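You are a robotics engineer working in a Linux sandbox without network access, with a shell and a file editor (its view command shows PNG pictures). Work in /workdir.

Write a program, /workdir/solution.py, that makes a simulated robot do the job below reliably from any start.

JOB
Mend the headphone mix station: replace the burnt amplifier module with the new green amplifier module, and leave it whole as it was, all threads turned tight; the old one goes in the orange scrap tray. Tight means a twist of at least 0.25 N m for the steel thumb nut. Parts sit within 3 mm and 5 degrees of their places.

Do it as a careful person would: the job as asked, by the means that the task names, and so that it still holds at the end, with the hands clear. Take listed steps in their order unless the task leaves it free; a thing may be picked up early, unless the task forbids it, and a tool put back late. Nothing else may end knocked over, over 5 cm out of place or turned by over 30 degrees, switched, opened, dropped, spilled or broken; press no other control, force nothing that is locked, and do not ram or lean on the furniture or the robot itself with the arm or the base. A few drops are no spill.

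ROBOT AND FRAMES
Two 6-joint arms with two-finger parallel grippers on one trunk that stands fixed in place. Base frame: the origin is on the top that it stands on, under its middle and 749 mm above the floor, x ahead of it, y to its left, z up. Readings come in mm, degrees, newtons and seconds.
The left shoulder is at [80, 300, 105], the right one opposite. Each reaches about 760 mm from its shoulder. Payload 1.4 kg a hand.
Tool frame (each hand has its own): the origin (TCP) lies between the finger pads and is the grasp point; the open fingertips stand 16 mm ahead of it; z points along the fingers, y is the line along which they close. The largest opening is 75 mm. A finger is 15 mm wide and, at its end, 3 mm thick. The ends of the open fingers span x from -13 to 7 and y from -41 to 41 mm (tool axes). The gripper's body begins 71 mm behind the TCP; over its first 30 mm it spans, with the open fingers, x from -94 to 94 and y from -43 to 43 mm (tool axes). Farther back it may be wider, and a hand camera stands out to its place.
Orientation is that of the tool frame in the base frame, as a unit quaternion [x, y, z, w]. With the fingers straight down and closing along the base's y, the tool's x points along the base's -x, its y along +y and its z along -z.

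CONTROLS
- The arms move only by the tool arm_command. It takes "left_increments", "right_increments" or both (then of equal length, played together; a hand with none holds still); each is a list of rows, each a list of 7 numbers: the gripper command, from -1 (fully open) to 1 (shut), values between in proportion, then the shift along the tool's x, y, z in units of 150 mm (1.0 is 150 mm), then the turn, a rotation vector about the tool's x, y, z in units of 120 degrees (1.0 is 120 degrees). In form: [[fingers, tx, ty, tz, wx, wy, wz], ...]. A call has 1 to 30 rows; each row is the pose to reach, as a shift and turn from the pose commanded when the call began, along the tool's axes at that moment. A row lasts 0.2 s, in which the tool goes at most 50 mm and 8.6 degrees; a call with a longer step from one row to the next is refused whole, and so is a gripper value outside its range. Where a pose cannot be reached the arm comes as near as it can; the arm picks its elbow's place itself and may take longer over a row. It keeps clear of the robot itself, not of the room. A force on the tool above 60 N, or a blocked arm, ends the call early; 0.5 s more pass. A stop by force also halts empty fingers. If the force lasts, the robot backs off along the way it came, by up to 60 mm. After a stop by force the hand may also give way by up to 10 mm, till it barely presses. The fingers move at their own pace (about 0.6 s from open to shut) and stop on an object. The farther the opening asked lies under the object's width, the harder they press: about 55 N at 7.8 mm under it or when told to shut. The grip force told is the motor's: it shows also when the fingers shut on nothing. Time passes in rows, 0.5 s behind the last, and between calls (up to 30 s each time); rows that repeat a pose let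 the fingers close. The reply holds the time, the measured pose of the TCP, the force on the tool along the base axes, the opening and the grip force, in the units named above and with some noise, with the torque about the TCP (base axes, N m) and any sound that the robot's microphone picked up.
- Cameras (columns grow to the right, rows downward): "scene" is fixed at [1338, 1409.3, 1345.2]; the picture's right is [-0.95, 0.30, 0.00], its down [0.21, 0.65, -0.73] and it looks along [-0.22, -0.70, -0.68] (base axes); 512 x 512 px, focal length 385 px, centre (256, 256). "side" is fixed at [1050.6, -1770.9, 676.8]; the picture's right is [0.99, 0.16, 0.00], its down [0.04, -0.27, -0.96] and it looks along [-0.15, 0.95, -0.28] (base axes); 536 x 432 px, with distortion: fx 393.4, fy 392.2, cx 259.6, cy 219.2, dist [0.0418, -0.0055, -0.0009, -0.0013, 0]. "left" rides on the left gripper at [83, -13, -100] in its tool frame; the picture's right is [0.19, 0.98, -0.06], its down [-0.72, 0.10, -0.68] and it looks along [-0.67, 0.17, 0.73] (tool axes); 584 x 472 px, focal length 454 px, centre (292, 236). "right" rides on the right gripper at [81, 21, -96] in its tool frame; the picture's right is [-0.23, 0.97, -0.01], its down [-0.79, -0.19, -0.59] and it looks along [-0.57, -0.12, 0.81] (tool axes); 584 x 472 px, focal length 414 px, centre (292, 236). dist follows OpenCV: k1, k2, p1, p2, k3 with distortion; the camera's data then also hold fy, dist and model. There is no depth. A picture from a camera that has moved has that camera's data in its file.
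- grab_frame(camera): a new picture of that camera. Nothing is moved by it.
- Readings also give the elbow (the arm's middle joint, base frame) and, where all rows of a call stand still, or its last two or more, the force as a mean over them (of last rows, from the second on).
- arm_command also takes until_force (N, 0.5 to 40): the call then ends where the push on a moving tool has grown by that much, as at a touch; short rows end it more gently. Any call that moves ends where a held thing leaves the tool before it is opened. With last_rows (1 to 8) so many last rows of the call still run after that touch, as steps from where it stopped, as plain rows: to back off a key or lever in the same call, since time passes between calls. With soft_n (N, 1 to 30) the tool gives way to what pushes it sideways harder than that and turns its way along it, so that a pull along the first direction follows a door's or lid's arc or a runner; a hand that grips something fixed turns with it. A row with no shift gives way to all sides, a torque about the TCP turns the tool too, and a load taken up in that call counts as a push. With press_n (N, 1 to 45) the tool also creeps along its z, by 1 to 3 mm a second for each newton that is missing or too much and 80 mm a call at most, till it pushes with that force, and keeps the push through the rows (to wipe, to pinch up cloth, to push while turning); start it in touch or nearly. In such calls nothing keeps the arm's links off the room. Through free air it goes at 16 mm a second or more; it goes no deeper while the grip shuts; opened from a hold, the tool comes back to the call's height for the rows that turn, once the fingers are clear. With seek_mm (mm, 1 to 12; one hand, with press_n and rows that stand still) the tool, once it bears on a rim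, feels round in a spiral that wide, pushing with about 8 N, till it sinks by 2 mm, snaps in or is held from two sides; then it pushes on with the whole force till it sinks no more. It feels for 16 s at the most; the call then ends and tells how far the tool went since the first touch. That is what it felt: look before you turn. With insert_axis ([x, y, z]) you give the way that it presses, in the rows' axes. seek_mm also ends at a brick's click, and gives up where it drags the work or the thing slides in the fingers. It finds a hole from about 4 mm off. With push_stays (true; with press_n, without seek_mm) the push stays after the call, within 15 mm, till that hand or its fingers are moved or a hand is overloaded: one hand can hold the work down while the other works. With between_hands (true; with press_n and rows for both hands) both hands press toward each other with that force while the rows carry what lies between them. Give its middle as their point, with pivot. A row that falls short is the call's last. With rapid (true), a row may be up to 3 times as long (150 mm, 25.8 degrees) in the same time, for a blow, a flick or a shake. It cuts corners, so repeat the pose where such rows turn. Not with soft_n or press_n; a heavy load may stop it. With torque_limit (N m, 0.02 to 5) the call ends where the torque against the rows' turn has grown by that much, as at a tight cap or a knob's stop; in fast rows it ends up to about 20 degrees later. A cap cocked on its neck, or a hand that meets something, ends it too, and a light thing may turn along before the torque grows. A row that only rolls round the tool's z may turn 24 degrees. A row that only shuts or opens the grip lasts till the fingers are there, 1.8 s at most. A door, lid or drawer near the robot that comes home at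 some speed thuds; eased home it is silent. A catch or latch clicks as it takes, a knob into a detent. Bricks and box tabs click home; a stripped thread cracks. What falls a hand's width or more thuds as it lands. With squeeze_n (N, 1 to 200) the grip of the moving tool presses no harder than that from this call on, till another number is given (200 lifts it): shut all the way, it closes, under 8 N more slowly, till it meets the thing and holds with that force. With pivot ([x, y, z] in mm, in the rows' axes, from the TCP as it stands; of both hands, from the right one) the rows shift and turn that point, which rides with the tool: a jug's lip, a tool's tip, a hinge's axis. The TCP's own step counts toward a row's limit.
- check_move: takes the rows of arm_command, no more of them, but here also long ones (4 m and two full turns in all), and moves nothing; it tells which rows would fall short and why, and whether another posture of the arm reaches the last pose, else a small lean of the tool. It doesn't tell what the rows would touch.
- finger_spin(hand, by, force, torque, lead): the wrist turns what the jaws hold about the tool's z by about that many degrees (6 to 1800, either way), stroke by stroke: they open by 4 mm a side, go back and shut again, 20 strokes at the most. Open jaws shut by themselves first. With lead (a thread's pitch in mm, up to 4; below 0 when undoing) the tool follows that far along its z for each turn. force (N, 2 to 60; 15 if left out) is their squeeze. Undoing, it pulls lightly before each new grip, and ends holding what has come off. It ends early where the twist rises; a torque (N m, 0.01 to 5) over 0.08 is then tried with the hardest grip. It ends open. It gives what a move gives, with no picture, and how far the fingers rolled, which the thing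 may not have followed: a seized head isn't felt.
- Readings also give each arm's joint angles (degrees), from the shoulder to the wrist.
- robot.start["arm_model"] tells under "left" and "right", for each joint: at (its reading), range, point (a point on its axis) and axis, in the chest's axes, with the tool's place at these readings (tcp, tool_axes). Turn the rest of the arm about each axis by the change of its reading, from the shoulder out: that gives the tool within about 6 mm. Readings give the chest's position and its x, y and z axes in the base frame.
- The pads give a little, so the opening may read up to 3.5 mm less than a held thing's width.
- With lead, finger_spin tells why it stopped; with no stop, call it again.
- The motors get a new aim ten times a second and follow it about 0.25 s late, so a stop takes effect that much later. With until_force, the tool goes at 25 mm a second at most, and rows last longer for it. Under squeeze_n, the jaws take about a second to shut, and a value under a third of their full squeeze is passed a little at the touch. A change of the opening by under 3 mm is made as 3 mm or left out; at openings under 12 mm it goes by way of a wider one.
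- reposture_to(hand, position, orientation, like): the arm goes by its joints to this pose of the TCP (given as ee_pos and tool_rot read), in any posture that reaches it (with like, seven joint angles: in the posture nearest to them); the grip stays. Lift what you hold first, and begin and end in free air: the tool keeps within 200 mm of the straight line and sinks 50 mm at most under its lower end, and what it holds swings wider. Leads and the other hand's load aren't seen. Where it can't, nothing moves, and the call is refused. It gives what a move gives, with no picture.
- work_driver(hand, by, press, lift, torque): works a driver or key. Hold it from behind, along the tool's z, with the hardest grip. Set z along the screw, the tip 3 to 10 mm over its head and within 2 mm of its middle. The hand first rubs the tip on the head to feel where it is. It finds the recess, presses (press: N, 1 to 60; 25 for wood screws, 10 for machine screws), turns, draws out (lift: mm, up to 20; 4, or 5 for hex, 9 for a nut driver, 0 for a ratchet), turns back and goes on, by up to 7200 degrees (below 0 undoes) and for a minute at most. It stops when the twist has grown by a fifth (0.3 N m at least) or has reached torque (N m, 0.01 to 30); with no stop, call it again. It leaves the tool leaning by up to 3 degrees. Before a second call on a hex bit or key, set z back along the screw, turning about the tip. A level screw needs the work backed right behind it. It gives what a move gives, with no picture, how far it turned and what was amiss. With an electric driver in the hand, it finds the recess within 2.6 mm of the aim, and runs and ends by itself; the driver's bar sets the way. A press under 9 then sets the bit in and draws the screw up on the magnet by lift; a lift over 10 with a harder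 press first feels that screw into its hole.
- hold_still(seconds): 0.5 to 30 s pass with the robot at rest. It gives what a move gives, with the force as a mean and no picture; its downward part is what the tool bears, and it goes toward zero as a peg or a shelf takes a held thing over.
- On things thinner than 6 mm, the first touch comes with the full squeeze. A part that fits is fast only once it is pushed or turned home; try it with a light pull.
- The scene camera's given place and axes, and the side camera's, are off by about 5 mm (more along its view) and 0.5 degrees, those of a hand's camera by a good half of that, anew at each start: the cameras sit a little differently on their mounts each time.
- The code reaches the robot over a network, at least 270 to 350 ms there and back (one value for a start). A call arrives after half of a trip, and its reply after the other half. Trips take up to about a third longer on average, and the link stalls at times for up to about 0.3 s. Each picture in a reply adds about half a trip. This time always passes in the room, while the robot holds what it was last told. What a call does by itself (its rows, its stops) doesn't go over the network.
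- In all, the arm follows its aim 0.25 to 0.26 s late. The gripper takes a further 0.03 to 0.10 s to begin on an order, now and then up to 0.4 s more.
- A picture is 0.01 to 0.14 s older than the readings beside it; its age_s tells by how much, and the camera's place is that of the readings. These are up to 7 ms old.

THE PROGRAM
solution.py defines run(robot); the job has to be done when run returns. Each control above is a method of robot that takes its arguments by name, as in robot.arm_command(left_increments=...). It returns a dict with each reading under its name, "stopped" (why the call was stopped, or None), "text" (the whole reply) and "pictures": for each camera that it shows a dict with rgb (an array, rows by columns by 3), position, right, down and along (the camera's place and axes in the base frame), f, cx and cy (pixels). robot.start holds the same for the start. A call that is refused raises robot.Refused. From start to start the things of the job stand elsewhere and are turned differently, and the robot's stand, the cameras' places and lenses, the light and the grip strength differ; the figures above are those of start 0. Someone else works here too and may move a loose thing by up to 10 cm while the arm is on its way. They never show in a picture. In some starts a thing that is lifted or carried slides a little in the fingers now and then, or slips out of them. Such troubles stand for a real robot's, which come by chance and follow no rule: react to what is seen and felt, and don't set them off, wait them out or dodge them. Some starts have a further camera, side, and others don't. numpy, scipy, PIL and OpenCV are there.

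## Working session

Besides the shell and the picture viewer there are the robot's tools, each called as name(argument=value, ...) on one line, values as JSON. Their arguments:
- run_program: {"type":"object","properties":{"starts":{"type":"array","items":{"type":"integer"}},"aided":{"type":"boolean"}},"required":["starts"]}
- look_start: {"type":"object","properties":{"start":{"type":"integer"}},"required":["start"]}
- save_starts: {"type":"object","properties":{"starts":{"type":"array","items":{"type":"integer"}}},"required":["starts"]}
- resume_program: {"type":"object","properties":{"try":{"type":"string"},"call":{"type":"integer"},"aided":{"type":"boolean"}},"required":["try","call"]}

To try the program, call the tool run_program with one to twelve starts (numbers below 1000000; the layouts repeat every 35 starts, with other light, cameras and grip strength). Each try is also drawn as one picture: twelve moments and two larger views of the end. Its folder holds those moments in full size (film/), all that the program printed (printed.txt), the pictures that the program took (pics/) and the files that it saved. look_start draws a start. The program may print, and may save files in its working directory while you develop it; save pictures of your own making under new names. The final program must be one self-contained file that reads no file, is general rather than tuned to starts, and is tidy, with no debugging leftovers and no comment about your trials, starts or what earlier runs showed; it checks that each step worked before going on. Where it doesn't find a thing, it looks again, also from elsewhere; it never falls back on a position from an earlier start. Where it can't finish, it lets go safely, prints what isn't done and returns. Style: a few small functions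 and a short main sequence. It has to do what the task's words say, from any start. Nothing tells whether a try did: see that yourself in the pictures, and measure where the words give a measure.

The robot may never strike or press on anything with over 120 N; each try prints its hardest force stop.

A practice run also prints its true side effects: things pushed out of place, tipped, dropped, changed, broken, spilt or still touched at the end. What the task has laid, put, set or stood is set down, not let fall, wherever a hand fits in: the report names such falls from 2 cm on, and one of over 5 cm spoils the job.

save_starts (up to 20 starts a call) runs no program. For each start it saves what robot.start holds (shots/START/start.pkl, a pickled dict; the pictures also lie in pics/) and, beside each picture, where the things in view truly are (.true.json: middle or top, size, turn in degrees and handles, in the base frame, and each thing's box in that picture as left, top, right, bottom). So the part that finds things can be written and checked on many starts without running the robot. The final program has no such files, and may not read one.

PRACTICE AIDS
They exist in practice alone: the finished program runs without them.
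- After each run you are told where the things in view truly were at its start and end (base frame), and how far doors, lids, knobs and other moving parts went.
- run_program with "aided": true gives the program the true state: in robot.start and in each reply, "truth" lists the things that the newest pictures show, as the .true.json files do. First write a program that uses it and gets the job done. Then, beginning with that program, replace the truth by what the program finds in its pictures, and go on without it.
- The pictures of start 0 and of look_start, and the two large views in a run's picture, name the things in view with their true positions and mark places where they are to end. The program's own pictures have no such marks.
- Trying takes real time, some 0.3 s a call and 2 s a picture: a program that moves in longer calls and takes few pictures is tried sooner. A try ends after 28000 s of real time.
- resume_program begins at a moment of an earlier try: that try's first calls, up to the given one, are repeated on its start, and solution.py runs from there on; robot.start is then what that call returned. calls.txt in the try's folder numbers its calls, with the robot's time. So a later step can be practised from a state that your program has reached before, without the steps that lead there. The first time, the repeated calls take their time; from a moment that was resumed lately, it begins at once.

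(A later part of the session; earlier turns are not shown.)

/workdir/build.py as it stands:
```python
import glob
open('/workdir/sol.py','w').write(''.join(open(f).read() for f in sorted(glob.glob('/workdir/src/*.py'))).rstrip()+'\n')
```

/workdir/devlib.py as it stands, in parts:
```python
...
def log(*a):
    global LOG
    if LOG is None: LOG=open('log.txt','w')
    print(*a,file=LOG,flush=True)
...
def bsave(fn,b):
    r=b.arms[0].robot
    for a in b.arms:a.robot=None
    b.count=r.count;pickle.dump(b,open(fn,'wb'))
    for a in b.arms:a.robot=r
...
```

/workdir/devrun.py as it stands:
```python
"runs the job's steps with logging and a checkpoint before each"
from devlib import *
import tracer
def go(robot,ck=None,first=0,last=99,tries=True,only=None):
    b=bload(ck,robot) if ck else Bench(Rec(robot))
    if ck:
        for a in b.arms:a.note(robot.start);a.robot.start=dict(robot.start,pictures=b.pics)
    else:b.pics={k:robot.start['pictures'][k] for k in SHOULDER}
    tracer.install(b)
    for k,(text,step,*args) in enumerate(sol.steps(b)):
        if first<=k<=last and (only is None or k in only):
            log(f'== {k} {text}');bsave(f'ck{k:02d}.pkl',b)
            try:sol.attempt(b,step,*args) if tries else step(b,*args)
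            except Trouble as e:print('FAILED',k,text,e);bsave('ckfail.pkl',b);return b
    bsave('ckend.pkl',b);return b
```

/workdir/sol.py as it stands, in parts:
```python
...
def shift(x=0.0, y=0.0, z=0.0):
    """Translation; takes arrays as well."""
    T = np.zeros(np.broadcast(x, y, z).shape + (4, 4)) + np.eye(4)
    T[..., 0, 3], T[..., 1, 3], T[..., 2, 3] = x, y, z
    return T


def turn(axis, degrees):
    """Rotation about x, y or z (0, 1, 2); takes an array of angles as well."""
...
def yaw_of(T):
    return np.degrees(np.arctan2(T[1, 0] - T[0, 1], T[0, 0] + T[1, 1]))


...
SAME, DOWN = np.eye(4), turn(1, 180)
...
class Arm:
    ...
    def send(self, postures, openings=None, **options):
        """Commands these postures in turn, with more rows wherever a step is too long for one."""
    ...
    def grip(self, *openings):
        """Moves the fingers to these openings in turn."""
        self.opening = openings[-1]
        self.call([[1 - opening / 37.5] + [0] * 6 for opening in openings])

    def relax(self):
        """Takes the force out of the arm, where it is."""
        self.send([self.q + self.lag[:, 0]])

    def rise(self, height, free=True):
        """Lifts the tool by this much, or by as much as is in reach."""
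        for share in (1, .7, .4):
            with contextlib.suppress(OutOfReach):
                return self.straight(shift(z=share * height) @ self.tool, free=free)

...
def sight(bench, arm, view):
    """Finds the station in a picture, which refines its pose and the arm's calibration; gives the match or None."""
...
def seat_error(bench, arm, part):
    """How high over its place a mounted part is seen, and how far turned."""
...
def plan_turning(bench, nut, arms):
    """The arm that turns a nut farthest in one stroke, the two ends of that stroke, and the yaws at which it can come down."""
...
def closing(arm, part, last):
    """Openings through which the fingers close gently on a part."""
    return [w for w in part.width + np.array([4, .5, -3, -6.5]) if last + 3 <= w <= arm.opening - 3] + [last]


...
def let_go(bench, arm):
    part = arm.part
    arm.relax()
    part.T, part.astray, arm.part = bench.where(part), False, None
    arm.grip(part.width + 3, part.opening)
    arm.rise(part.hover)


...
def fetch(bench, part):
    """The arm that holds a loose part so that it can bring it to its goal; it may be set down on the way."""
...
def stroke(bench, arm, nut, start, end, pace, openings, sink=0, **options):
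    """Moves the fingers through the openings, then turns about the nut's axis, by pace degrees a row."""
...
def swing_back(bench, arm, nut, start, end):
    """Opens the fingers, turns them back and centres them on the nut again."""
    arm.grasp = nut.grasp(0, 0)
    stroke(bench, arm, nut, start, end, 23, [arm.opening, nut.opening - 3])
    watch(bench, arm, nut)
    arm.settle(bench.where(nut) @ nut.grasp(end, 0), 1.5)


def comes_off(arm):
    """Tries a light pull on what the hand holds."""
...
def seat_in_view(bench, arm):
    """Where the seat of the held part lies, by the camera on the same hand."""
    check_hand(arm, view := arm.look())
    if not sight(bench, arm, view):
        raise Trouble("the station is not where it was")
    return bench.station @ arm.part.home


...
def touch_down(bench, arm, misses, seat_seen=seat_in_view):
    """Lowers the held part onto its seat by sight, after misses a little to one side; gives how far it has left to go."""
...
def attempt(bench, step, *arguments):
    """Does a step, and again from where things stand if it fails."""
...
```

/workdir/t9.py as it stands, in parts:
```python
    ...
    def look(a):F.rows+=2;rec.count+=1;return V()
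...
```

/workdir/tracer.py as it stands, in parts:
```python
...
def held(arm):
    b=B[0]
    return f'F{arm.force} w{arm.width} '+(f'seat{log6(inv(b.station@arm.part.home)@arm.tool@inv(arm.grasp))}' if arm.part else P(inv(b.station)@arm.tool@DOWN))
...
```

```bash
cd /workdir && awk '/== 6 /,/== 7 /' runs/042_start3/log.txt runs/039_start3/log.txt | grep -v sight | cut -c1-190 | head -70
```

```text
== 6 take off the left thumb nut
215 t500 > unscrew  left thumb nut
 215 plan_turning  left thumb nut left right = right 150 360   
 215 t500 > take  right left thumb nut (0.0 0.0 20.5 y0.0 t180.0)
  225 check_hand right  1 6 = M0.89/34 (309.4 -238.9 40.8 y118.4 t0.2) [  1.07  -0.3   19.65   0.28   0.93 149.7 ] w24.8 
 226 stroke  right left thumb nut 150 175 4 = {'stopped': None, 'text': "t:  F[-1.6 -0.6 -0.4] w24.8 seat[ 0.16  0.67  0.32  0.14 -0.21 24.27] j6 -0.99 
 227 stroke  right left thumb nut 175 150 23 = {'stopped': None, 'text': "t:  F[2.2 0.4 0.5] w36.9 seat[  0.76  -1.65   1.15  -0.06   0.44 150.69] j6 0.87 
 231 stroke  right left thumb nut 150 360 14 = {'stopped': None, 'text': "t:  F[4.1 2.6 0.9] w24.3 seat[-1.14 -0.65  1.27 -0.12  0.28 -0.76] j6 -0.69 
 232 stroke  right left thumb nut 360 150 23 = {'stopped': None, 'text': "t:  F[2.4 0.8 0. ] w36.3 seat[  1.52  -1.32   1.31  -0.21   0.11 150.39] j6 0.61 
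 235 stroke  right left thumb nut 150 360 14 = {'stopped': None, 'text': "t:  F[3.4 1.7 2.7] w23.9 seat[-0.66 -0.76  1.49  0.04 -0.25 -0.61] j6 -0.38 
 236 stroke  right left thumb nut 360 150 23 = {'stopped': None, 'text': "t:  F[2.9 1.  0.4] w36.9 seat[  1.84  -0.6    1.45   0.03   0.06 150.21] j6 0.30 
 239 stroke  right left thumb nut 150 360 14 = {'stopped': None, 'text': "t:  F[4.7 1.4 0.9] w25.0 seat[-0.63  0.66  1.52  0.02  0.02 -0.19] j6 -0.11 
 240 stroke  right left thumb nut 360 150 23 = {'stopped': None, 'text': "t:  F[ 0.8  0.3 -0.3] w37.0 seat[  1.85   0.88   1.37   0.11  -0.41 150.15] j6 0.28 
 243 stroke  right left thumb nut 150 360 14 = {'stopped': None, 'text': "t:  F[3.4 2.4 0.5] w24.2 seat[-0.92  0.3   2.46  0.09  0.35 -0.67] j6 -0.76 
 244 push right -4 [ 26.14  -2.9  122.19  60.25   0.52 -90.26] = {'stopped': None, 'text': "t:  F[ 1.4 -0.7 -6.1] w24.2 seat[-0.55  0.55  2.76  0.09  0.35 -0.57] 
 245 push right 0 [ 26.14  -2.9  122.19  60.25   0.52 -90.26] = {'stopped': None, 'text': "t:  F[-1.2 -0.4 -0.9] w24.2 seat[-0.55 -0.03  2.36  0.09  0.35 -0.67] 
 246 stroke  right left thumb nut 360 150 23 = {'stopped': None, 'text': "t:  F[ 3.1 -0.1  1.3] w36.2 seat[  0.92   0.48   3.16   0.01  -0.12 150.17] j6 0.55 
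 249 stroke  right left thumb nut 150 360 14 = {'stopped': None, 'text': "t:  F[-0.2  1.4 -1.3] w24.0 seat[-1.21  1.27  2.52  0.52  0.03 -0.3 ] j6 -0.10 
 250 push right -4 [ 25.75  -2.79 121.98  60.78   0.25 -90.91] = {'stopped': None, 'text': "t:  F[ 0.3 -0.7 -6.7] w24.0 seat[-0.49  1.28  2.83  0.42 -0.02 -0.3 ] 
 251 push right 0 [ 25.75  -2.79 121.98  60.78   0.25 -90.91] = {'stopped': None, 'text': "t:  F[-0.4  0.4 -0.9] w24.0 seat[-0.71  0.32  2.14  0.27  0.03 -0.3 ] 
 252 stroke  right left thumb nut 360 150 23 = {'stopped': None, 'text': "t:  F[ 3.6 -0.4  0. ] w37.0 seat[  0.8    0.56   2.9    0.17  -0.19 150.02] j6 0.33 
 254 stroke  right left thumb nut 150 360 14 = {'stopped': None, 'text': "t:  F[5.1 3.2 0.5] w25.0 seat[-0.93 -0.47  3.71 -0.13  0.39 -0.43] j6 -0.52 
 255 push right -4 [ 26.11  -3.2  122.17  60.41   0.56 -90.3 ] = {'stopped': None, 'text': "t:  F[-0.3 -1.7 -5.9] w25.0 seat[-0.5   0.84  4.1   0.14  0.4  -0.59] 
 256 push right 0 [ 26.11  -3.2  122.17  60.41   0.56 -90.3 ] = {'stopped': None, 'text': "t:  F[-1.   0.4  0.2] w25.0 seat[-1.04  0.01  3.53  0.    0.2  -0.69] 
 257 stroke  right left thumb nut 360 150 23 = {'stopped': None, 'text': "t:  F[3.1 1.  0. ] w37.0 seat[  0.7    0.36   3.67   0.27  -0.26 150.41] j6 0.67 
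 260 stroke  right left thumb nut 150 360 14 = {'stopped': None, 'text': "t:  F[-1.2  0.  -0.7] w24.1 seat[-0.37  0.92  3.87  0.02 -0.34 -0.63] j6 -0.31 
 261 push right -4 [ 25.59  -3.35 122.13  60.77  -0.15 -90.49] = {'stopped': None, 'text': "t:  F[ 0.2 -0.9 -6.6] w24.1 seat[ 1.11  1.21  4.26  0.18 -0.39 -0.63] 
 262 push right 0 [ 25.59  -3.35 122.13  60.77  -0.15 -90.49] = {'stopped': None, 'text': "t:  F[ 1.   0.3 -0.9] w24.0 seat[ 0.05  0.51  3.86 -0.16 -0.44 -0.73] 
 263 stroke  right left thumb nut 360 150 23 = {'stopped': None, 'text': "t:  F[0.  0.2 0.3] w36.0 seat[  1.52   1.25   4.52  -0.31  -0.25 150.03] j6 0.51 
 266 stroke  right left thumb nut 150 360 14 = {'stopped': None, 'text': "t:  F[3.6 1.8 0.5] w24.2 seat[-0.6   0.23  4.73 -0.01 -0.09 -0.41] j6 -0.22 
 267 push right -4 [ 25.72  -3.39 122.01  60.91   0.11 -90.42] = {'stopped': None, 'text': "t:  F[ 0.5 -1.9 -6.3] w24.2 seat[ 0.43  0.91  5.03  0.16 -0.13 -0.32] 
 268 push right 0 [ 25.72  -3.39 122.01  60.91   0.11 -90.42] = {'stopped': None, 'text': "t:  F[ 1.1  1.2 -0.7] w24.1 seat[-0.15 -0.19  4.85 -0.14 -0.29 -0.57] 
 269 stroke  right left thumb nut 360 150 23 = {'stopped': None, 'text': "t:  F[4.8 0.5 1. ] w36.1 seat[  0.95   1.76   5.13   0.27  -0.64 149.95] j6 0.24 
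 271 stroke  right left thumb nut 150 360 14 = {'stopped': None, 'text': "t:  F[2.8 2.3 0.7] w25.0 seat[-0.57  0.23  5.79 -0.16  0.25 -0.24] j6 -0.30 
 272 push right -4 [ 26.02  -3.73 122.12  60.95   0.4  -90.23] = {'stopped': None, 'text': "t:  F[ 0.6 -1.3 -7.7] w25.0 seat[ 0.65  0.55  6.28  0.12  0.26 -0.24] 
 273 push right 0 [ 26.02  -3.73 122.12  60.95   0.4  -90.23] = {'stopped': None, 'text': "t:  F[-0.4  0.6 -1.4] w25.0 seat[ 0.53  0.21  5.68 -0.12 -0.   -0.24] 
 274 stroke  right left thumb nut 360 150 23 = {'stopped': None, 'text': "t:  F[ 1.9  1.2 -0.4] w37.0 seat[  0.42   0.03   5.18   0.35  -0.09 150.19] j6 0.45 
 277 stroke  right left thumb nut 150 360 14 = {'stopped': None, 'text': "t:  F[1.5 1.1 0.7] w23.9 seat[-0.78 -0.29  6.63 -0.06 -0.09 -0.55] j6 -0.38 
 278 push right -4 [ 25.64  -3.5  121.66  61.37   0.11 -90.25] = {'stopped': None, 'text': "t:  F[-0.1 -1.8 -6.1] w23.9 seat[ 0.53  0.44  6.92  0.16  0.03 -0.45] 
 279 push right 0 [ 25.64  -3.5  121.66  61.37   0.11 -90.25] = {'stopped': None, 'text': "t:  F[-0.9  0.9 -0.1] w23.9 seat[-0.53 -0.2   6.43 -0.03 -0.08 -0.61] 
 280 stroke  right left thumb nut 360 150 23 = {'stopped': None, 'text': "t:  F[4.2 0.5 0.8] w36.9 seat[  1.25  -0.33   5.88  -0.31  -0.16 150.14] j6 0.54 
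 282 stroke  right left thumb nut 150 360 14 = {'stopped': None, 'text': "t:  F[3.  1.4 0.6] w24.4 seat[-1.17  0.59  6.18  0.17 -0.07 -0.56] j6 -0.28 
 283 push right -4 [ 25.57  -3.51 121.77  61.52   0.13 -90.26] = {'stopped': None, 'text': "t:  F[-2.1 -0.9 -3. ] w24.4 seat[-0.39  1.24 11.07  0.13 -0.13 -0.5 ] 
 284 push right -7 [ 25.57  -3.51 121.77  61.52   0.13 -90.26] = {'stopped': None, 'text': "t:  F[ 0.  -0.4 -2.4] w24.4 seat[-0.53  0.48 15.51 -0.42 -0.04 -0.82] 
 286 check_hand right  1 6 = M1.00/39 (306.1 -238.2 72.5 y117.4 t0.8) [-1.05 -0.21 20.35  0.01  0.39 -0.  ] w24.4 
286 unscrew  left thumb nut = M1.00/39 (306.1 -238.2 72.5 y117.4 t0.8)  
286 t655 > pick_up  left thumb nut
286 pick_up  left thumb nut = right  
286 t655 > park  right
 286 plan_spot  right left thumb nut (-1.1 -0.2 20.3 y-3.4 t179.6) = (282.3 87.3 -2.5 y150.3 t0.0) 295.33  
 288 check_hand right  = M1.00/39 (281.0 85.4 23.3 y150.2 t0.4) [-1.05 -0.21 20.35  0.01  0.39 -0.  ] w24.4 
 288 t660 > set_down  right (282.3 87.3 -2.5 y150.3 t0.0)
  289 t663 > let_go  right
== 7 take off the right thumb nut
```

```bash
cd /workdir && cat > exp_on.py <<'EOF'
from devrun import *
def tq(arm,r):return 'Mz %.2f j6 %.2f lag %.2f grip %.0f w %.1f'%(r[arm.side+'_torque'][2],arm.q[5],arm.command[5]-arm.q[5]-arm.lag[5,0],r[arm.side+'_gripper_force'],arm.width)
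def on(b,nut,top):
    arm, low, high, entries = sol.plan_turning(b, nut, [sol.fetch(b, nut)])
    yaw=entries[-1]
    for misses in range(5):
        arm.grasp = turn(2, yaw - yaw_of(arm.grasp @ DOWN)) @ arm.grasp
        b.go(arm, b.station @ nut.home @ shift(z=nut.hover) @ arm.grasp)
        sol.touch_down(b, arm, misses)
        sol.seat_in_view(b,arm);log('touched',tracer.held(arm))
        nut.seated,nut.rise=True,6.9
        if high>yaw:sol.stroke(b,arm,nut,yaw,high,10,[0],sink=5)
        r=sol.stroke(b,arm,nut,high,low,10,[0],sink=5);log(tq(arm,r));sol.sight(b,arm,arm.look());log(tracer.held(arm))
        if not sol.comes_off(arm):break
        log('came off');nut.seated=False
        arm.rise(12)
    else:return
    turned=high-low
    for k in range(25):
        sol.swing_back(b,arm,nut,low,high)
        if k==0:log('seat',sol.seat_error(b,arm,nut))
        r=sol.stroke(b,arm,nut,high,low,14 if turned+high-low<1900 else 4,closing(arm,nut,20),torque_limit=.2);log(k,turned,tq(arm,r),nut.rise)
        if r['stopped']:break
        turned+=high-low
    sol.sight(b,arm,arm.look())
    arm.grip(0)
    for k in range(60):
        r=arm.send([arm.command+(0,0,0,0,0,1.5)]);log(k,tq(arm,r))
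        if arm.command[5]-arm.q[5]-arm.lag[5,0]>top/.175 or arm.q[5]>116:break
        if k%3==2:sol.sight(b,arm,arm.look())
    arm.relax();sol.sight(b,arm,arm.look())
    for k in range(12):
        r=arm.send([arm.command-(0,0,0,0,0,.8)]);log('back',k,tq(arm,r))
    sol.let_go(b,arm);log('seat',sol.seat_error(b,arm,nut))
def run(robot):
    b=go(robot,only=[0])
    for nut,top in zip(b.nuts,(.5,1.8)):
        log('== nut');sol.attempt(b,sol.unscrew,nut);bsave(f'ckn{top}.pkl',b);log('== on')
        on(b,nut,top)
EOF
cat > solution.py <<'EOF'
import sys;sys.path.insert(0,'/workdir')
from exp_on import run
EOF
python build.py; python -c "import solution"; cat t9.py; sed -n 1,60p fake.py
```

```text
"offline dry run of the job's logic: perfect arms, no pictures"
from t8 import *
import tracer,devlib
def dry(st,D):
    b=make(st,D);rec=b.arms[0].robot;F=rec._r
    X,Y=CHART[...,0],CHART[...,1];A=b.tray.T[1,3]>0
    b.top=(X<(470 if A else 520))&(abs(Y)<640);b.bare=b.top&((X>130)|(abs(Y)>420))&(norm(CHART-b.tray.T[:3,3])>120)&(norm(CHART-b.new.T[:3,3])>50)
    for c in((150,-590),(50,535)) if A else((290,340),):b.bare&=np.hypot(X-c[0],Y-c[1])>120
    sol.survey=lambda b:None;sol.sight=lambda b,a,v:Match(b.station,1,99);sol.locate=lambda b,v,p:True;sol.check_hand=lambda *a,**k:None;sol.seat_error=lambda *a:(0,0)
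    class V:chart=lambda s,h:(np.zeros(CHART.shape),np.zeros(X.shape,bool));fit=lambda s,e,T,*a,**k:Match(T,1,99);slide=lambda s,e,T,r:(0,T)
    def look(a):F.rows+=2;rec.count+=1;return V()
    Arm.look=look;sol.comes_off=lambda a:a.part.rise>6.3
    for a in b.arms:a.table_hue=0
    def cmd(**k):
        r=Fake.arm_command(F,**k);r['text']='t: pop'
        for a in b.arms:
            T=F.T[a.side]
            for p in b.small+[b.plate]:
                if a.part is p or (b.where(p) is not None and not(p is b.old and b.plate.seated) and norm(apply(b.where(p),p.pinch)-apply(T,(0,0,11)))<9):F.r[a.side+'_width']=r[a.side+'_width']=max(r[a.side+'_width'],p.width-1)
        return r
    F.arm_command=cmd
    def sd(b,a,T):a.straight(T@a.grasp);let_go(b,a)
    sol.set_down=sd;out=[];t=time.time()
    for k,(text,step,*args) in enumerate(sol.steps(b)):
        t0=rec.t
        try:step(b,*args);out.append('%.0f'%(rec.t-t0))
        except Trouble as e:out.append(f'[{text}: {e}]');break
    print(st,*out,'total %.0f cpu %.0f'%(rec.t,time.time()-t),flush=True);return b
if __name__=='__main__':
    L=layouts();os.chdir('/tmp')
    for st in map(int,sys.argv[1:]):dry(st,L[st])
"an offline stand-in for the robot: follows commands exactly, shows the start's pictures"
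from devlib import *
class Fake:
    Refused=RuntimeError
    def __init__(s,n):
        s.start=pickle.load(open(f'/workdir/shots/{n}/start.pkl','rb'));s.r=dict(s.start,stopped=None,text='t:');s.rows=0
        s.T={k:pose(Rotation.from_quat(s.start[k+'_tool_rot']).as_matrix(),s.start[k+'_ee_pos']) for k in SHOULDER}
        s.m={k:inv(s.T[k])@camera_pose(s.start['pictures'][k]) for k in SHOULDER}
    def arm_command(s,**k):
        for side in SHOULDER:
            if side+'_increments' in k:
                r=np.array(k[side+'_increments']);s.rows+=len(r)+4;r=r[-1];s.T[side]=T=s.T[side]@exp6(np.r_[r[1:4]*150,r[4:]*120])
                s.r[side+'_ee_pos']=T[:3,3];s.r[side+'_tool_rot']=Rotation.from_matrix(T[:3,:3]).as_quat();s.r[side+'_width']=(1-r[0])*37.5;m=1 if side=='right' else -1;s.r[side+'_joint angles']=np.insert(inverse(side,T)*(m,1,1,1,m,m)+(0,0,0,0,90,0),2,0)
        return dict(s.r,t=s.rows*.2)
    def grab_frame(s,camera):
        C=s.T[camera]@s.m[camera]
        return dict(text='',pictures={camera:dict(s.start['pictures'][camera],position=C[:3,3],right=C[:3,0],down=C[:3,1],along=C[:3,2])})
```

run_program(starts=[3,9,2])

```text
start 3: the program ran to its end; ended at 920 s after 430 calls; force stops 0; side effects: none; picture: runs/044_start3/film.png
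truly, at the start (base frame, mm): mix station case middle [295.0, -134.0, 23.0], turned 121.0 degrees; mix station faceplate middle [295.0, -134.0, 45.0], turned 121.0 degrees; green amplifier module middle [396.0, 252.0, 15.0], turned -133.0 degrees; steel thumb nut middle [310.0, -225.0, 44.0], turned 121.0 degrees; steel thumb nut middle [221.0, -78.0, 44.0], turned 121.0 degrees; red level knob middle [366.0, -189.0, 49.0], turned 121.0 degrees; yellow level knob middle [344.0, -153.0, 49.0], turned 121.0 degrees; green level knob middle [322.0, -117.0, 49.0], turned 121.0 degrees; blue level knob middle [300.0, -81.0, 49.0], turned 121.0 degrees; white level knob middle [278.0, -45.0, 49.0], turned 121.0 degrees; orange scrap tray top [256.0, 215.0, 7.0], turned 105.0 degrees; grey spares board middle [305.0, 215.0, 2.0], turned 86.0 degrees; orange scrap tray middle [256.0, 215.0, 14.0], turned 105.0 degrees; blue album cassette middle [277.0, -209.0, -269.0], turned 178.0 degrees; black stylus scale middle [326.0, 219.0, -293.0], turned 95.0 degrees; pink polishing cloth middle [101.0, -588.0, 12.0], its own corners [[109.0, -700.0, -5.0], [93.0, -606.0, -6.0], [12.0, -528.0, -6.0], [199.0, -575.0, -6.0]], 32% lying open
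truly, at the end (base frame, mm): mix station case middle [188.0, -167.0, 23.0], turned 82.0 degrees; mix station faceplate middle [188.0, -167.0, 45.0], turned 82.0 degrees; green amplifier module middle [396.0, 252.0, 15.0], turned -133.0 degrees; steel thumb nut middle [142.0, -248.0, 44.0], turned -82.0 degrees; steel thumb nut middle [166.0, -78.0, 44.0], turned -113.0 degrees; red level knob middle [208.0, -255.0, 49.0], turned 82.0 degrees; yellow level knob middle [214.0, -213.0, 49.0], turned 82.0 degrees; green level knob middle [219.0, -172.0, 49.0], turned 82.0 degrees; blue level knob middle [225.0, -130.0, 49.0], turned 82.0 degrees; white level knob middle [231.0, -89.0, 49.0], turned 82.0 degrees; orange scrap tray top [256.0, 215.0, 7.0], turned 105.0 degrees; orange scrap tray middle [256.0, 215.0, 14.0], turned 105.0 degrees; grey spares board middle [305.0, 215.0, 2.0], turned 86.0 degrees; yellow kids t-shirt middle [48.0, 534.0, 25.0], its own corners (two of the hem, then the upper outer ends) [[128.0, 538.0, -5.0], [55.0, 530.0, -5.0], [1.0, 634.0, -5.0], [102.0, 457.0, -5.0]], the middle of its top edge [-35.0, 558.0, -2.0], 20% lying open; blue album cassette middle [277.0, -209.0, -269.0], turned 178.0 degrees; mix station leaflet middle [-228.0, -13.0, 228.0], turned 92.0 degrees

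start 9: the program ran to its end; ended at 875 s after 419 calls; force stops 0; side effects: none; picture: runs/044_start9/film.png
truly, at the start (base frame, mm): mix station case middle [279.0, -213.0, 22.0], turned -74.0 degrees; mix station faceplate middle [279.0, -213.0, 44.0], turned -74.0 degrees; green amplifier module middle [37.0, -467.0, 13.0], turned 89.0 degrees; steel thumb nut middle [336.0, -286.0, 43.0], turned -74.0 degrees; red level knob middle [225.0, -141.0, 48.0], turned -74.0 degrees; yellow level knob middle [237.0, -181.0, 48.0], turned -74.0 degrees; green level knob middle [248.0, -222.0, 48.0], turned -74.0 degrees; blue level knob middle [260.0, -262.0, 48.0], turned -74.0 degrees; white level knob middle [272.0, -302.0, 48.0], turned -74.0 degrees; orange scrap tray top [172.0, -488.0, 6.0], turned -87.0 degrees; care kit leaflet middle [581.0, 270.0, 227.0], turned -85.0 degrees; pink polishing cloth middle [239.0, 356.0, 11.0], its own corners [[219.0, 466.0, -6.0], [244.0, 374.0, -7.0], [333.0, 306.0, -7.0], [143.0, 333.0, -7.0]], 32% lying open; mix station leaflet middle [621.0, -178.0, 227.0], turned -85.0 degrees; orange scrap tray middle [172.0, -488.0, 13.0], turned -87.0 degrees; grey spares board middle [130.0, -492.0, 1.0], turned -86.0 degrees; box leaflet middle [660.0, -627.0, 227.0], turned -85.0 degrees
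truly, at the end (base frame, mm): mix station case middle [275.0, -155.0, 22.0], turned -112.0 degrees; mix station faceplate middle [275.0, -155.0, 44.0], turned -112.0 degrees; green amplifier module middle [37.0, -467.0, 13.0], turned 89.0 degrees; steel thumb nut middle [339.0, -88.0, 43.0], turned 86.0 degrees; steel thumb nut middle [274.0, -247.0, 43.0], turned 54.0 degrees; red level knob middle [278.0, -65.0, 48.0], turned -112.0 degrees; yellow level knob middle [262.0, -104.0, 48.0], turned -112.0 degrees; green level knob middle [246.0, -143.0, 48.0], turned -112.0 degrees; blue level knob middle [230.0, -182.0, 48.0], turned -112.0 degrees; white level knob middle [214.0, -220.0, 48.0], turned -112.0 degrees; orange scrap tray top [172.0, -488.0, 6.0], turned -87.0 degrees; pink polishing cloth middle [239.0, 356.0, 11.0], its own corners [[219.0, 466.0, -6.0], [244.0, 374.0, -7.0], [333.0, 306.0, -7.0], [143.0, 333.0, -7.0]], 32% lying open; orange scrap tray middle [172.0, -488.0, 13.0], turned -87.0 degrees; grey spares board middle [130.0, -492.0, 1.0], turned -86.0 degrees; care kit leaflet middle [581.0, 270.0, 227.0], turned -85.0 degrees; mix station leaflet middle [621.0, -178.0, 227.0], turned -85.0 degrees

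start 2: the program ran to its end; ended at 907 s after 424 calls; force stops 0; side effects: none; picture: runs/044_start2/film.png
truly, at the start (base frame, mm): mix station case middle [261.0, -26.0, 28.0], turned 89.0 degrees; mix station faceplate middle [261.0, -26.0, 50.0], turned 89.0 degrees; green amplifier module middle [408.0, 167.0, 11.0], turned 72.0 degrees; steel thumb nut middle [226.0, -112.0, 49.0], turned 89.0 degrees; red level knob middle [292.0, -110.0, 54.0], turned 89.0 degrees; orange scrap tray top [218.0, 222.0, 12.0], turned 174.0 degrees; grey spares board middle [281.0, 229.0, 7.0], turned 90.0 degrees; orange scrap tray middle [218.0, 222.0, 19.0], turned 174.0 degrees; blue album cassette middle [248.0, -293.0, -264.0], turned -180.0 degrees; blue album cassette middle [249.0, -337.0, -264.0], turned -179.0 degrees; blue album cassette middle [249.0, -381.0, -264.0], turned 179.0 degrees; black stylus scale middle [324.0, 215.0, -288.0], turned 94.0 degrees; yellow kids t-shirt middle [51.0, 535.0, 31.0], its own corners (two of the hem, then the upper outer ends) [[130.0, 537.0, 0.0], [58.0, 530.0, 0.0], [5.0, 635.0, 0.0], [103.0, 456.0, 0.0]], the middle of its top edge [-32.0, 560.0, 4.0], 20% lying open; pink polishing cloth middle [84.0, -589.0, 17.0], its own corners [[90.0, -701.0, 0.0], [76.0, -606.0, 0.0], [-3.0, -527.0, 0.0], [182.0, -577.0, 0.0]], 32% lying open
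truly, at the end (base frame, mm): mix station case middle [252.0, -3.0, 28.0], turned 68.0 degrees; mix station faceplate middle [252.0, -3.0, 50.0], turned 68.0 degrees; green amplifier module middle [408.0, 167.0, 11.0], turned 72.0 degrees; steel thumb nut middle [188.0, -69.0, 49.0], turned -93.0 degrees; steel thumb nut middle [253.0, 90.0, 49.0], turned -125.0 degrees; red level knob middle [250.0, -93.0, 54.0], turned 68.0 degrees; yellow level knob middle [266.0, -54.0, 54.0], turned 68.0 degrees; green level knob middle [281.0, -15.0, 54.0], turned 68.0 degrees; blue level knob middle [297.0, 24.0, 54.0], turned 68.0 degrees; white level knob middle [313.0, 63.0, 54.0], turned 68.0 degrees; orange scrap tray top [218.0, 222.0, 12.0], turned 174.0 degrees; orange scrap tray middle [218.0, 222.0, 19.0], turned 174.0 degrees; grey spares board middle [281.0, 229.0, 7.0], turned 90.0 degrees; pink polishing cloth middle [84.0, -589.0, 17.0], its own corners [[90.0, -701.0, 0.0], [76.0, -606.0, 0.0], [-3.0, -527.0, 0.0], [182.0, -577.0, 0.0]], 32% lying open; walnut record brush middle [319.0, 90.0, -283.0], turned 84.0 degrees; beige work board middle [178.0, 54.0, -304.0], turned 88.0 degrees
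```

```bash
cd /workdir; awk '/== on/,/== nut/' runs/044_start3/log.txt | grep -v -e check_hand -e ' 23 = ' | cut -c1-150 | head -130
```

```text
== on
135 t356 > fetch  left thumb nut
 135 t356 > pick_up  left thumb nut
 135 pick_up  left thumb nut = right  
135 fetch  left thumb nut = right  
135 plan_turning  left thumb nut right = right 150 360   
 137 sight right 0.93/242 [-0.91  0.5  -0.36  0.32  0.41  0.19] moved [ 0.08 -0.16  0.01]
 140 sight right 0.91/212 [-0.47  0.19  0.18  0.26  0.11  0.09] moved [ 0.05  0.   -0.  ]
 141 trim right (308.3 -237.4 49.6 y118.6 t0.0) 0.29 = True [-0.17 -0.61  4.97 -1.29  0.07  0.01] 
 142 sight right 0.90/209 [-0.1   0.21  0.19  0.17  0.07  0.04] moved [ 0.04  0.02 -0.  ]
 143 trim right (308.2 -237.4 49.6 y118.6 t0.0) 0.31 = True [ 0.04 -0.72  4.71 -1.37 -0.02 -0.01] 
 144 sight right 0.90/209 [ 0.11  0.07  0.13  0.1  -0.03  0.02] moved [ 0.03  0.01 -0.  ]
 144 trim right (308.2 -237.4 49.6 y118.6 t0.0) 0.33 = False [-0.08 -0.74  4.68 -1.38  0.01 -0.01] 
145 touch_down  right 0 = (308.2 -237.4 42.7 y118.6 t0.0) F[-2.3 -1.1  1.6] w24.2 seat[ 0.14  0.36  5.73 -0.04 -0.12  0.  ] 
146 sight right 0.92/202 [ 0.26  0.24 -0.11  0.12 -0.1  -0.04] moved [ 0.07  0.   -0.01]
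touched F[-2.3 -1.1  1.6] w24.2 seat[-0.11  0.08  5.95 -0.1  -0.06  0.03]
147 stroke  right left thumb nut 360 150 10 =  F[4.2 0.7 5.2] w24.2 seat[  0.52   0.61   5.55   0.18   0.09 150.  ] j6 0.29 
Mz 0.07 j6 99.50 lag 0.23 grip 60 w 24.2
148 sight right 0.82/144 [ 0.1   0.33 -0.18 -0.18  0.01 -0.3 ] moved [ 0.22  0.33 -0.1 ]
F[4.2 0.7 5.2] w24.2 seat[  0.32  -0.1    5.76   0.21   0.09 150.26]
149 push right -4 [  6.36  -4.03 122.47  60.7   -0.38  99.5 ] =  F[ 0.6 -0.5 -5.4] w24.2 seat[  1.     1.09   6.47   0.13  -0.24 150.19] 
150 push right 0 [  6.36  -4.03 122.47  60.7   -0.38  99.5 ] =  F[ 0.3 -0.4 -1.1] w24.2 seat[  0.26   0.2    5.77   0.45  -0.08 150.17] 
152 sight right 0.93/206 [0.04 0.85 0.3  0.12 0.09 0.15] moved [ 0.03 -0.    0.01]
 153 sight right 0.93/207 [-0.04  0.06  0.07  0.07  0.05  0.02] moved [0.01 0.01 0.  ]
153 seat_error  right left thumb nut = [5.17 3.4 ]  
seat [5.17 3.4 ]
154 stroke  right left thumb nut 360 150 14 =  F[3.9 0.7 0.3] w24.0 seat[  0.16   0.38   5.57   0.37  -0.48 150.43] j6 0.61 
0 210 Mz 0.02 j6 99.31 lag 0.55 grip 28 w 24.0 5.733333333333334
156 sight right 0.90/196 [ 0.6   0.3   0.33  0.06 -0.06  0.14] moved [ 0.07  0.07 -0.  ]
157 stroke  right left thumb nut 360 150 14 =  F[5.5 0.7 0.9] w25.0 seat[  0.31   1.08   5.87   0.38  -0.03 150.25] j6 0.52 
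1 420 Mz 0.10 j6 99.40 lag 0.46 grip 38 w 25.0 5.150000000000001
159 sight right 0.93/204 [ 0.36  0.38 -0.04  0.05 -0.03 -0.19] moved [ 0.07  0.08 -0.01]
160 stroke  right left thumb nut 360 150 14 =  F[2.6 0.5 1.7] w24.2 seat[  0.5    1.16   4.39   0.48  -0.34 150.61] j6 0.84 
2 630 Mz 0.10 j6 99.30 lag 0.77 grip 30 w 24.2 4.566666666666668
162 sight right 0.93/204 [ 0.35  0.02  0.21 -0.02 -0.02 -0.2 ] moved [ 0.06  0.06 -0.01]
163 stroke  right left thumb nut 360 150 14 =  F[3.1 0.2 1.6] w24.0 seat[ -0.31   1.53   4.32   0.61  -0.5  150.07] j6 0.41 
3 840 Mz 0.12 j6 99.90 lag 0.35 grip 30 w 24.0 3.9833333333333347
165 sight right 0.90/197 [-0.06  0.52 -0.08  0.05  0.09 -0.24] moved [ 0.05  0.12 -0.02]
166 stroke  right left thumb nut 360 150 14 =  F[ 3.8  0.2 -0.1] w25.0 seat[  0.01   1.02   3.42   0.17  -0.21 150.57] j6 1.07 
4 1050 Mz 0.08 j6 99.40 lag 1.00 grip 39 w 25.0 3.4000000000000012
168 sight right 0.89/194 [ 0.12 -0.41  0.44 -0.23  0.    0.06] moved [-0.01  0.04  0.  ]
169 stroke  right left thumb nut 360 150 14 =  F[-0.8 -1.6 -0.5] w24.0 seat[  0.2    1.96   2.76   0.58  -0.63 150.64] j6 0.86 
5 1260 Mz 0.05 j6 99.50 lag 0.80 grip 28 w 24.0 2.8166666666666678
171 sight right 0.92/202 [ 0.19  0.3  -0.08 -0.01  0.06 -0.24] moved [ 0.05  0.1  -0.01]
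174 stroke  right left thumb nut 360 150 14 =  F[0.5 0.2 0.6] w23.8 seat[ -0.14   1.73   3.15   0.91  -0.13 150.23] j6 0.42 
6 1470 Mz 0.05 j6 100.19 lag 0.36 grip 28 w 23.8 2.2333333333333343
176 sight right 0.89/193 [ 0.09  0.06  0.   -0.12  0.03  0.04] moved [ 0.    0.06 -0.  ]
177 stroke  right left thumb nut 360 150 14 =  F[4.8 0.7 1.4] w25.0 seat[ -0.21   0.88   1.59   0.37  -0.15 150.26] j6 0.62 
7 1680 Mz 0.06 j6 99.90 lag 0.55 grip 39 w 25.0 1.6500000000000008
179 sight right 0.86/186 [0.27 0.33 0.07 0.07 0.05 0.32] moved [0.   0.02 0.01]
181 stroke  right left thumb nut 360 150 4 =  F[2.5 1.  0.4] w24.2 seat[  0.05   2.09   1.4    0.76  -0.52 150.45] j6 0.58 
8 1890 Mz 0.02 j6 99.70 lag 0.52 grip 31 w 24.2 1.0666666666666673
183 sight right 0.88/189 [-0.27 -0.56  0.59 -0.23  0.04 -0.56] moved [ 0.04  0.09 -0.02]
   ! 184 ['stopped in row 15 (right hand): the torque grew by the amount asked; the commanded pose is now the measured one']
184 stroke  right left thumb nut 360 150 4 =  F[2.1 0.4 2.4] w24.0 seat[  0.2    1.03   0.69   0.17   0.41 -37.32] j6 0.00 
9 2100 Mz -0.07 j6 -54.00 lag -0.06 grip 28 w 24.0 0.48333333333333395
185 sight right 0.85/175 [-0.68  0.1   0.84 -0.11  0.11 -1.1 ] moved [ 0.13  0.22 -0.05]
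0 Mz 0.15 j6 -53.80 lag 1.24 grip 59 w 23.9
1 Mz 0.31 j6 -53.50 lag 2.44 grip 59 w 23.9
2 Mz 0.28 j6 -52.50 lag 2.93 grip 59 w 23.9
191 sight right 0.86/170 [-0.36  0.33  0.16  0.26  0.06 -0.96] moved [-0.16  0.01 -0.93]
back 0 Mz 0.01 j6 -52.80 lag -0.50 grip 59 w 23.8
back 1 Mz -0.07 j6 -52.90 lag -1.20 grip 59 w 23.8
back 2 Mz -0.22 j6 -53.30 lag -1.59 grip 59 w 23.8
back 3 Mz -0.31 j6 -53.80 lag -1.90 grip 59 w 23.8
back 4 Mz -0.23 j6 -54.60 lag -1.89 grip 59 w 23.8
back 5 Mz -0.23 j6 -55.31 lag -1.99 grip 59 w 23.8
back 6 Mz -0.22 j6 -56.01 lag -2.09 grip 58 w 23.6
back 7 Mz -0.21 j6 -57.11 lag -1.79 grip 57 w 23.6
back 8 Mz -0.20 j6 -57.70 lag -2.00 grip 58 w 23.6
back 9 Mz -0.26 j6 -58.60 lag -1.90 grip 58 w 23.5
back 10 Mz -0.21 j6 -59.40 lag -1.89 grip 57 w 23.5
back 11 Mz -0.27 j6 -60.00 lag -2.10 grip 58 w 23.5
203 t519 > let_go  right
 207 sight right 0.86/251 [-0.73  0.29  0.31 -0.05  0.03  2.07] moved [-0.5   0.36  2.08]
207 seat_error  right left thumb nut = [0.27 3.37]  
seat [0.27 3.37]
== nut
== on
275 t673 > fetch  right thumb nut
 275 t673 > pick_up  right thumb nut
 275 pick_up  right thumb nut = right  
275 fetch  right thumb nut = right  
275 plan_turning  right thumb nut right = right 190 400   
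 277 sight right 0.90/158 [ 2.49 -1.13 -0.4  -0.31 -0.02  0.59] moved [ 0.08  0.22 -0.04]
 279 sight right 0.90/155 [ 1.29 -0.32  0.36 -0.31  0.01  0.25] moved [0.04 0.17 0.03]
 280 trim right (222.3 -86.4 50.3 y119.1 t0.0) 0.29 = True [ 0.38 -1.15  5.19 -0.87 -1.1  -0.37] 
 281 sight right 0.90/154 [ 0.16  0.12 -0.57 -0.03 -0.08 -0.05] moved [0.01 0.   0.  ]
 282 trim right (222.3 -86.4 50.3 y119.1 t0.0) 0.31 = True [ 0.97 -1.06  5.53 -0.79 -1.21  0.27] 
 283 sight right 0.90/152 [-0.24  0.01 -0.03 -0.07 -0.03  0.01] moved [-0.04  0.    0.02]
 284 trim right (222.3 -86.5 50.3 y119.1 t0.0) 0.33 = True [ 0.83 -1.25  5.72 -0.94 -0.97  0.2 ] 
 285 sight right 0.89/151 [-0.28 -0.16  0.31 -0.12  0.1   0.  ] moved [-0.01  0.01  0.01]
 285 trim right (222.3 -86.5 50.3 y119.1 t0.0) 0.35 = False [ 1.07 -1.09  5.57 -0.88 -1.01  0.21] 
286 touch_down  right 0 = (222.3 -86.5 43.4 y119.1 t0.0) F[-0.7 -3.2  2.8] w23.5 seat[ 0.37  0.26  5.77  0.51 -0.06  0.17] 
287 sight right 0.88/153 [ 0.5   0.42 -0.45 -0.08  0.06 -0.05] moved [ 0.12  0.16 -0.01]
touched F[-0.7 -3.2  2.8] w23.5 seat[-0.08 -0.09  6.15  0.46 -0.06  0.17]
288 stroke  right right thumb nut 400 190 10 =  F[2.  0.4 3.3] w23.3 seat[  0.18   0.4    5.68   0.32   0.42 150.93] j6 0.91 
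Mz 0.06 j6 96.70 lag 0.87 grip 58 w 23.3
289 sight right 0.90/194 [ 0.04  0.89  0.38  0.24  0.09 -0.35] moved [ 0.13 -0.02 -0.06]
F[2.  0.4 3.3] w23.3 seat[  0.03  -0.01   5.45   0.29   0.54 151.17]
290 push right -4 [ 45.43  -0.26 118.83  60.69  -0.32  96.7 ] =  F[-0.2  0.8 -6.6] w23.3 seat[ -0.9    1.03   6.17   0.4    0.19 151.1 ] 
291 push right 0 [ 45.43  -0.26 118.83  60.69  -0.32  96.7 ] =  F[ 0.1  1.4 -0.3] w23.3 seat[ -0.38   0.05   5.44   0.32   0.48 151.17] 
293 sight right 0.87/151 [ 0.91 -1.    0.03 -0.14 -0.06  0.36] moved [ 0.03  0.02 -0.01]
 294 sight right 0.88/152 [-0.02 -0.02 -0.02 -0.03 -0.02  0.03] moved [-0.02  0.    0.01]
294 seat_error  right right thumb nut = [5.37 7.24]  
seat [5.37 7.24]
295 stroke  right right thumb nut 400 190 14 =  F[2.4 1.4 1. ] w24.8 seat[   0.28    0.77    5.92   -0.38    0.11 -169.06] j6 0.89 
0 210 Mz 0.10 j6 97.10 lag 0.85 grip 38 w 24.8 5.733333333333334
297 sight right 0.90/156 [ 1.42 -0.3   0.03 -0.17 -0.01  0.26] moved [0.11 0.1  0.01]
298 stroke  right right thumb nut 400 190 14 =  F[3.4 2.2 1.3] w24.8 seat[   1.03    1.      5.72   -0.35    0.16 -169.23] j6 0.64 
1 420 Mz 0.11 j6 97.39 lag 0.60 grip 38 w 24.8 5.150000000000001
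300 sight right 0.88/154 [ 0.69  0.26 -0.27 -0.01 -0.08 -0.13] moved [ 0.09 -0.   -0.01]
302 stroke  right right thumb nut 400 190 14 =  F[3.8 5.9 1.1] w23.5 seat[   0.77    0.65    4.85   -0.42    0.16 -169.13] j6 0.85 
2 630 Mz 0.10 j6 97.39 lag 0.81 grip 24 w 23.5 4.566666666666668
304 sight right 0.90/156 [ 0.76 -0.27 -0.25  0.01  0.06 -0.04] moved [ 0.15 -0.09 -0.03]
305 stroke  right right thumb nut 400 190 14 =  F[1.6 3.4 2.2] w24.9 seat[   0.06    0.95    5.38   -0.31    0.18 -168.84] j6 1.29 
3 840 Mz 0.11 j6 97.01 lag 1.25 grip 39 w 24.9 3.9833333333333347
307 sight right 0.90/156 [-0.04  0.4  -0.15  0.02  0.06 -0.09] moved [ 0.03  0.02 -0.  ]
308 stroke  right right thumb nut 400 190 14 =  F[0.9 0.2 1. ] w24.6 seat[   0.69    0.79    4.37   -0.1     0.18 -169.02] j6 1.10 
4 1050 Mz 0.03 j6 97.30 lag 1.06 grip 38 w 24.6 3.4000000000000012
310 sight right 0.91/158 [ 1.8  -0.33  0.21 -0.16  0.05  0.22] moved [ 0.16  0.02 -0.01]
313 stroke  right right thumb nut 400 190 14 =  F[2.6 2.4 0.8] w23.5 seat[  -0.55    0.64    2.49   -0.64    0.17 -168.98] j6 1.13 
5 1260 Mz 0.10 j6 97.31 lag 1.09 grip 27 w 23.5 2.8166666666666678
315 sight right 0.90/155 [ 0.43  0.18 -0.28  0.07  0.04 -0.15] moved [ 0.12 -0.07 -0.03]
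317 stroke  right right thumb nut 400 190 14 =  F[0.3 0.2 1.9] w24.9 seat[  -0.52    1.21    2.61   -0.14    0.18 -169.22] j6 1.12 
6 1470 Mz 0.06 j6 97.51 lag 1.08 grip 38 w 24.9 2.2333333333333343
319 sight right 0.90/158 [ 1.05  0.32  0.52 -0.09  0.12  0.49] moved [0.02 0.17 0.03]
321 stroke  right right thumb nut 400 190 14 =  F[0.9 1.7 0.9] w24.4 seat[  -0.09    0.55    1.65   -0.47    0.16 -168.83] j6 1.24 
7 1680 Mz 0.09 j6 97.20 lag 1.20 grip 38 w 24.4 1.6500000000000008
323 sight right 0.89/157 [ 1.92 -0.   -0.02 -0.07 -0.    0.11] moved [ 0.19  0.   -0.02]
```

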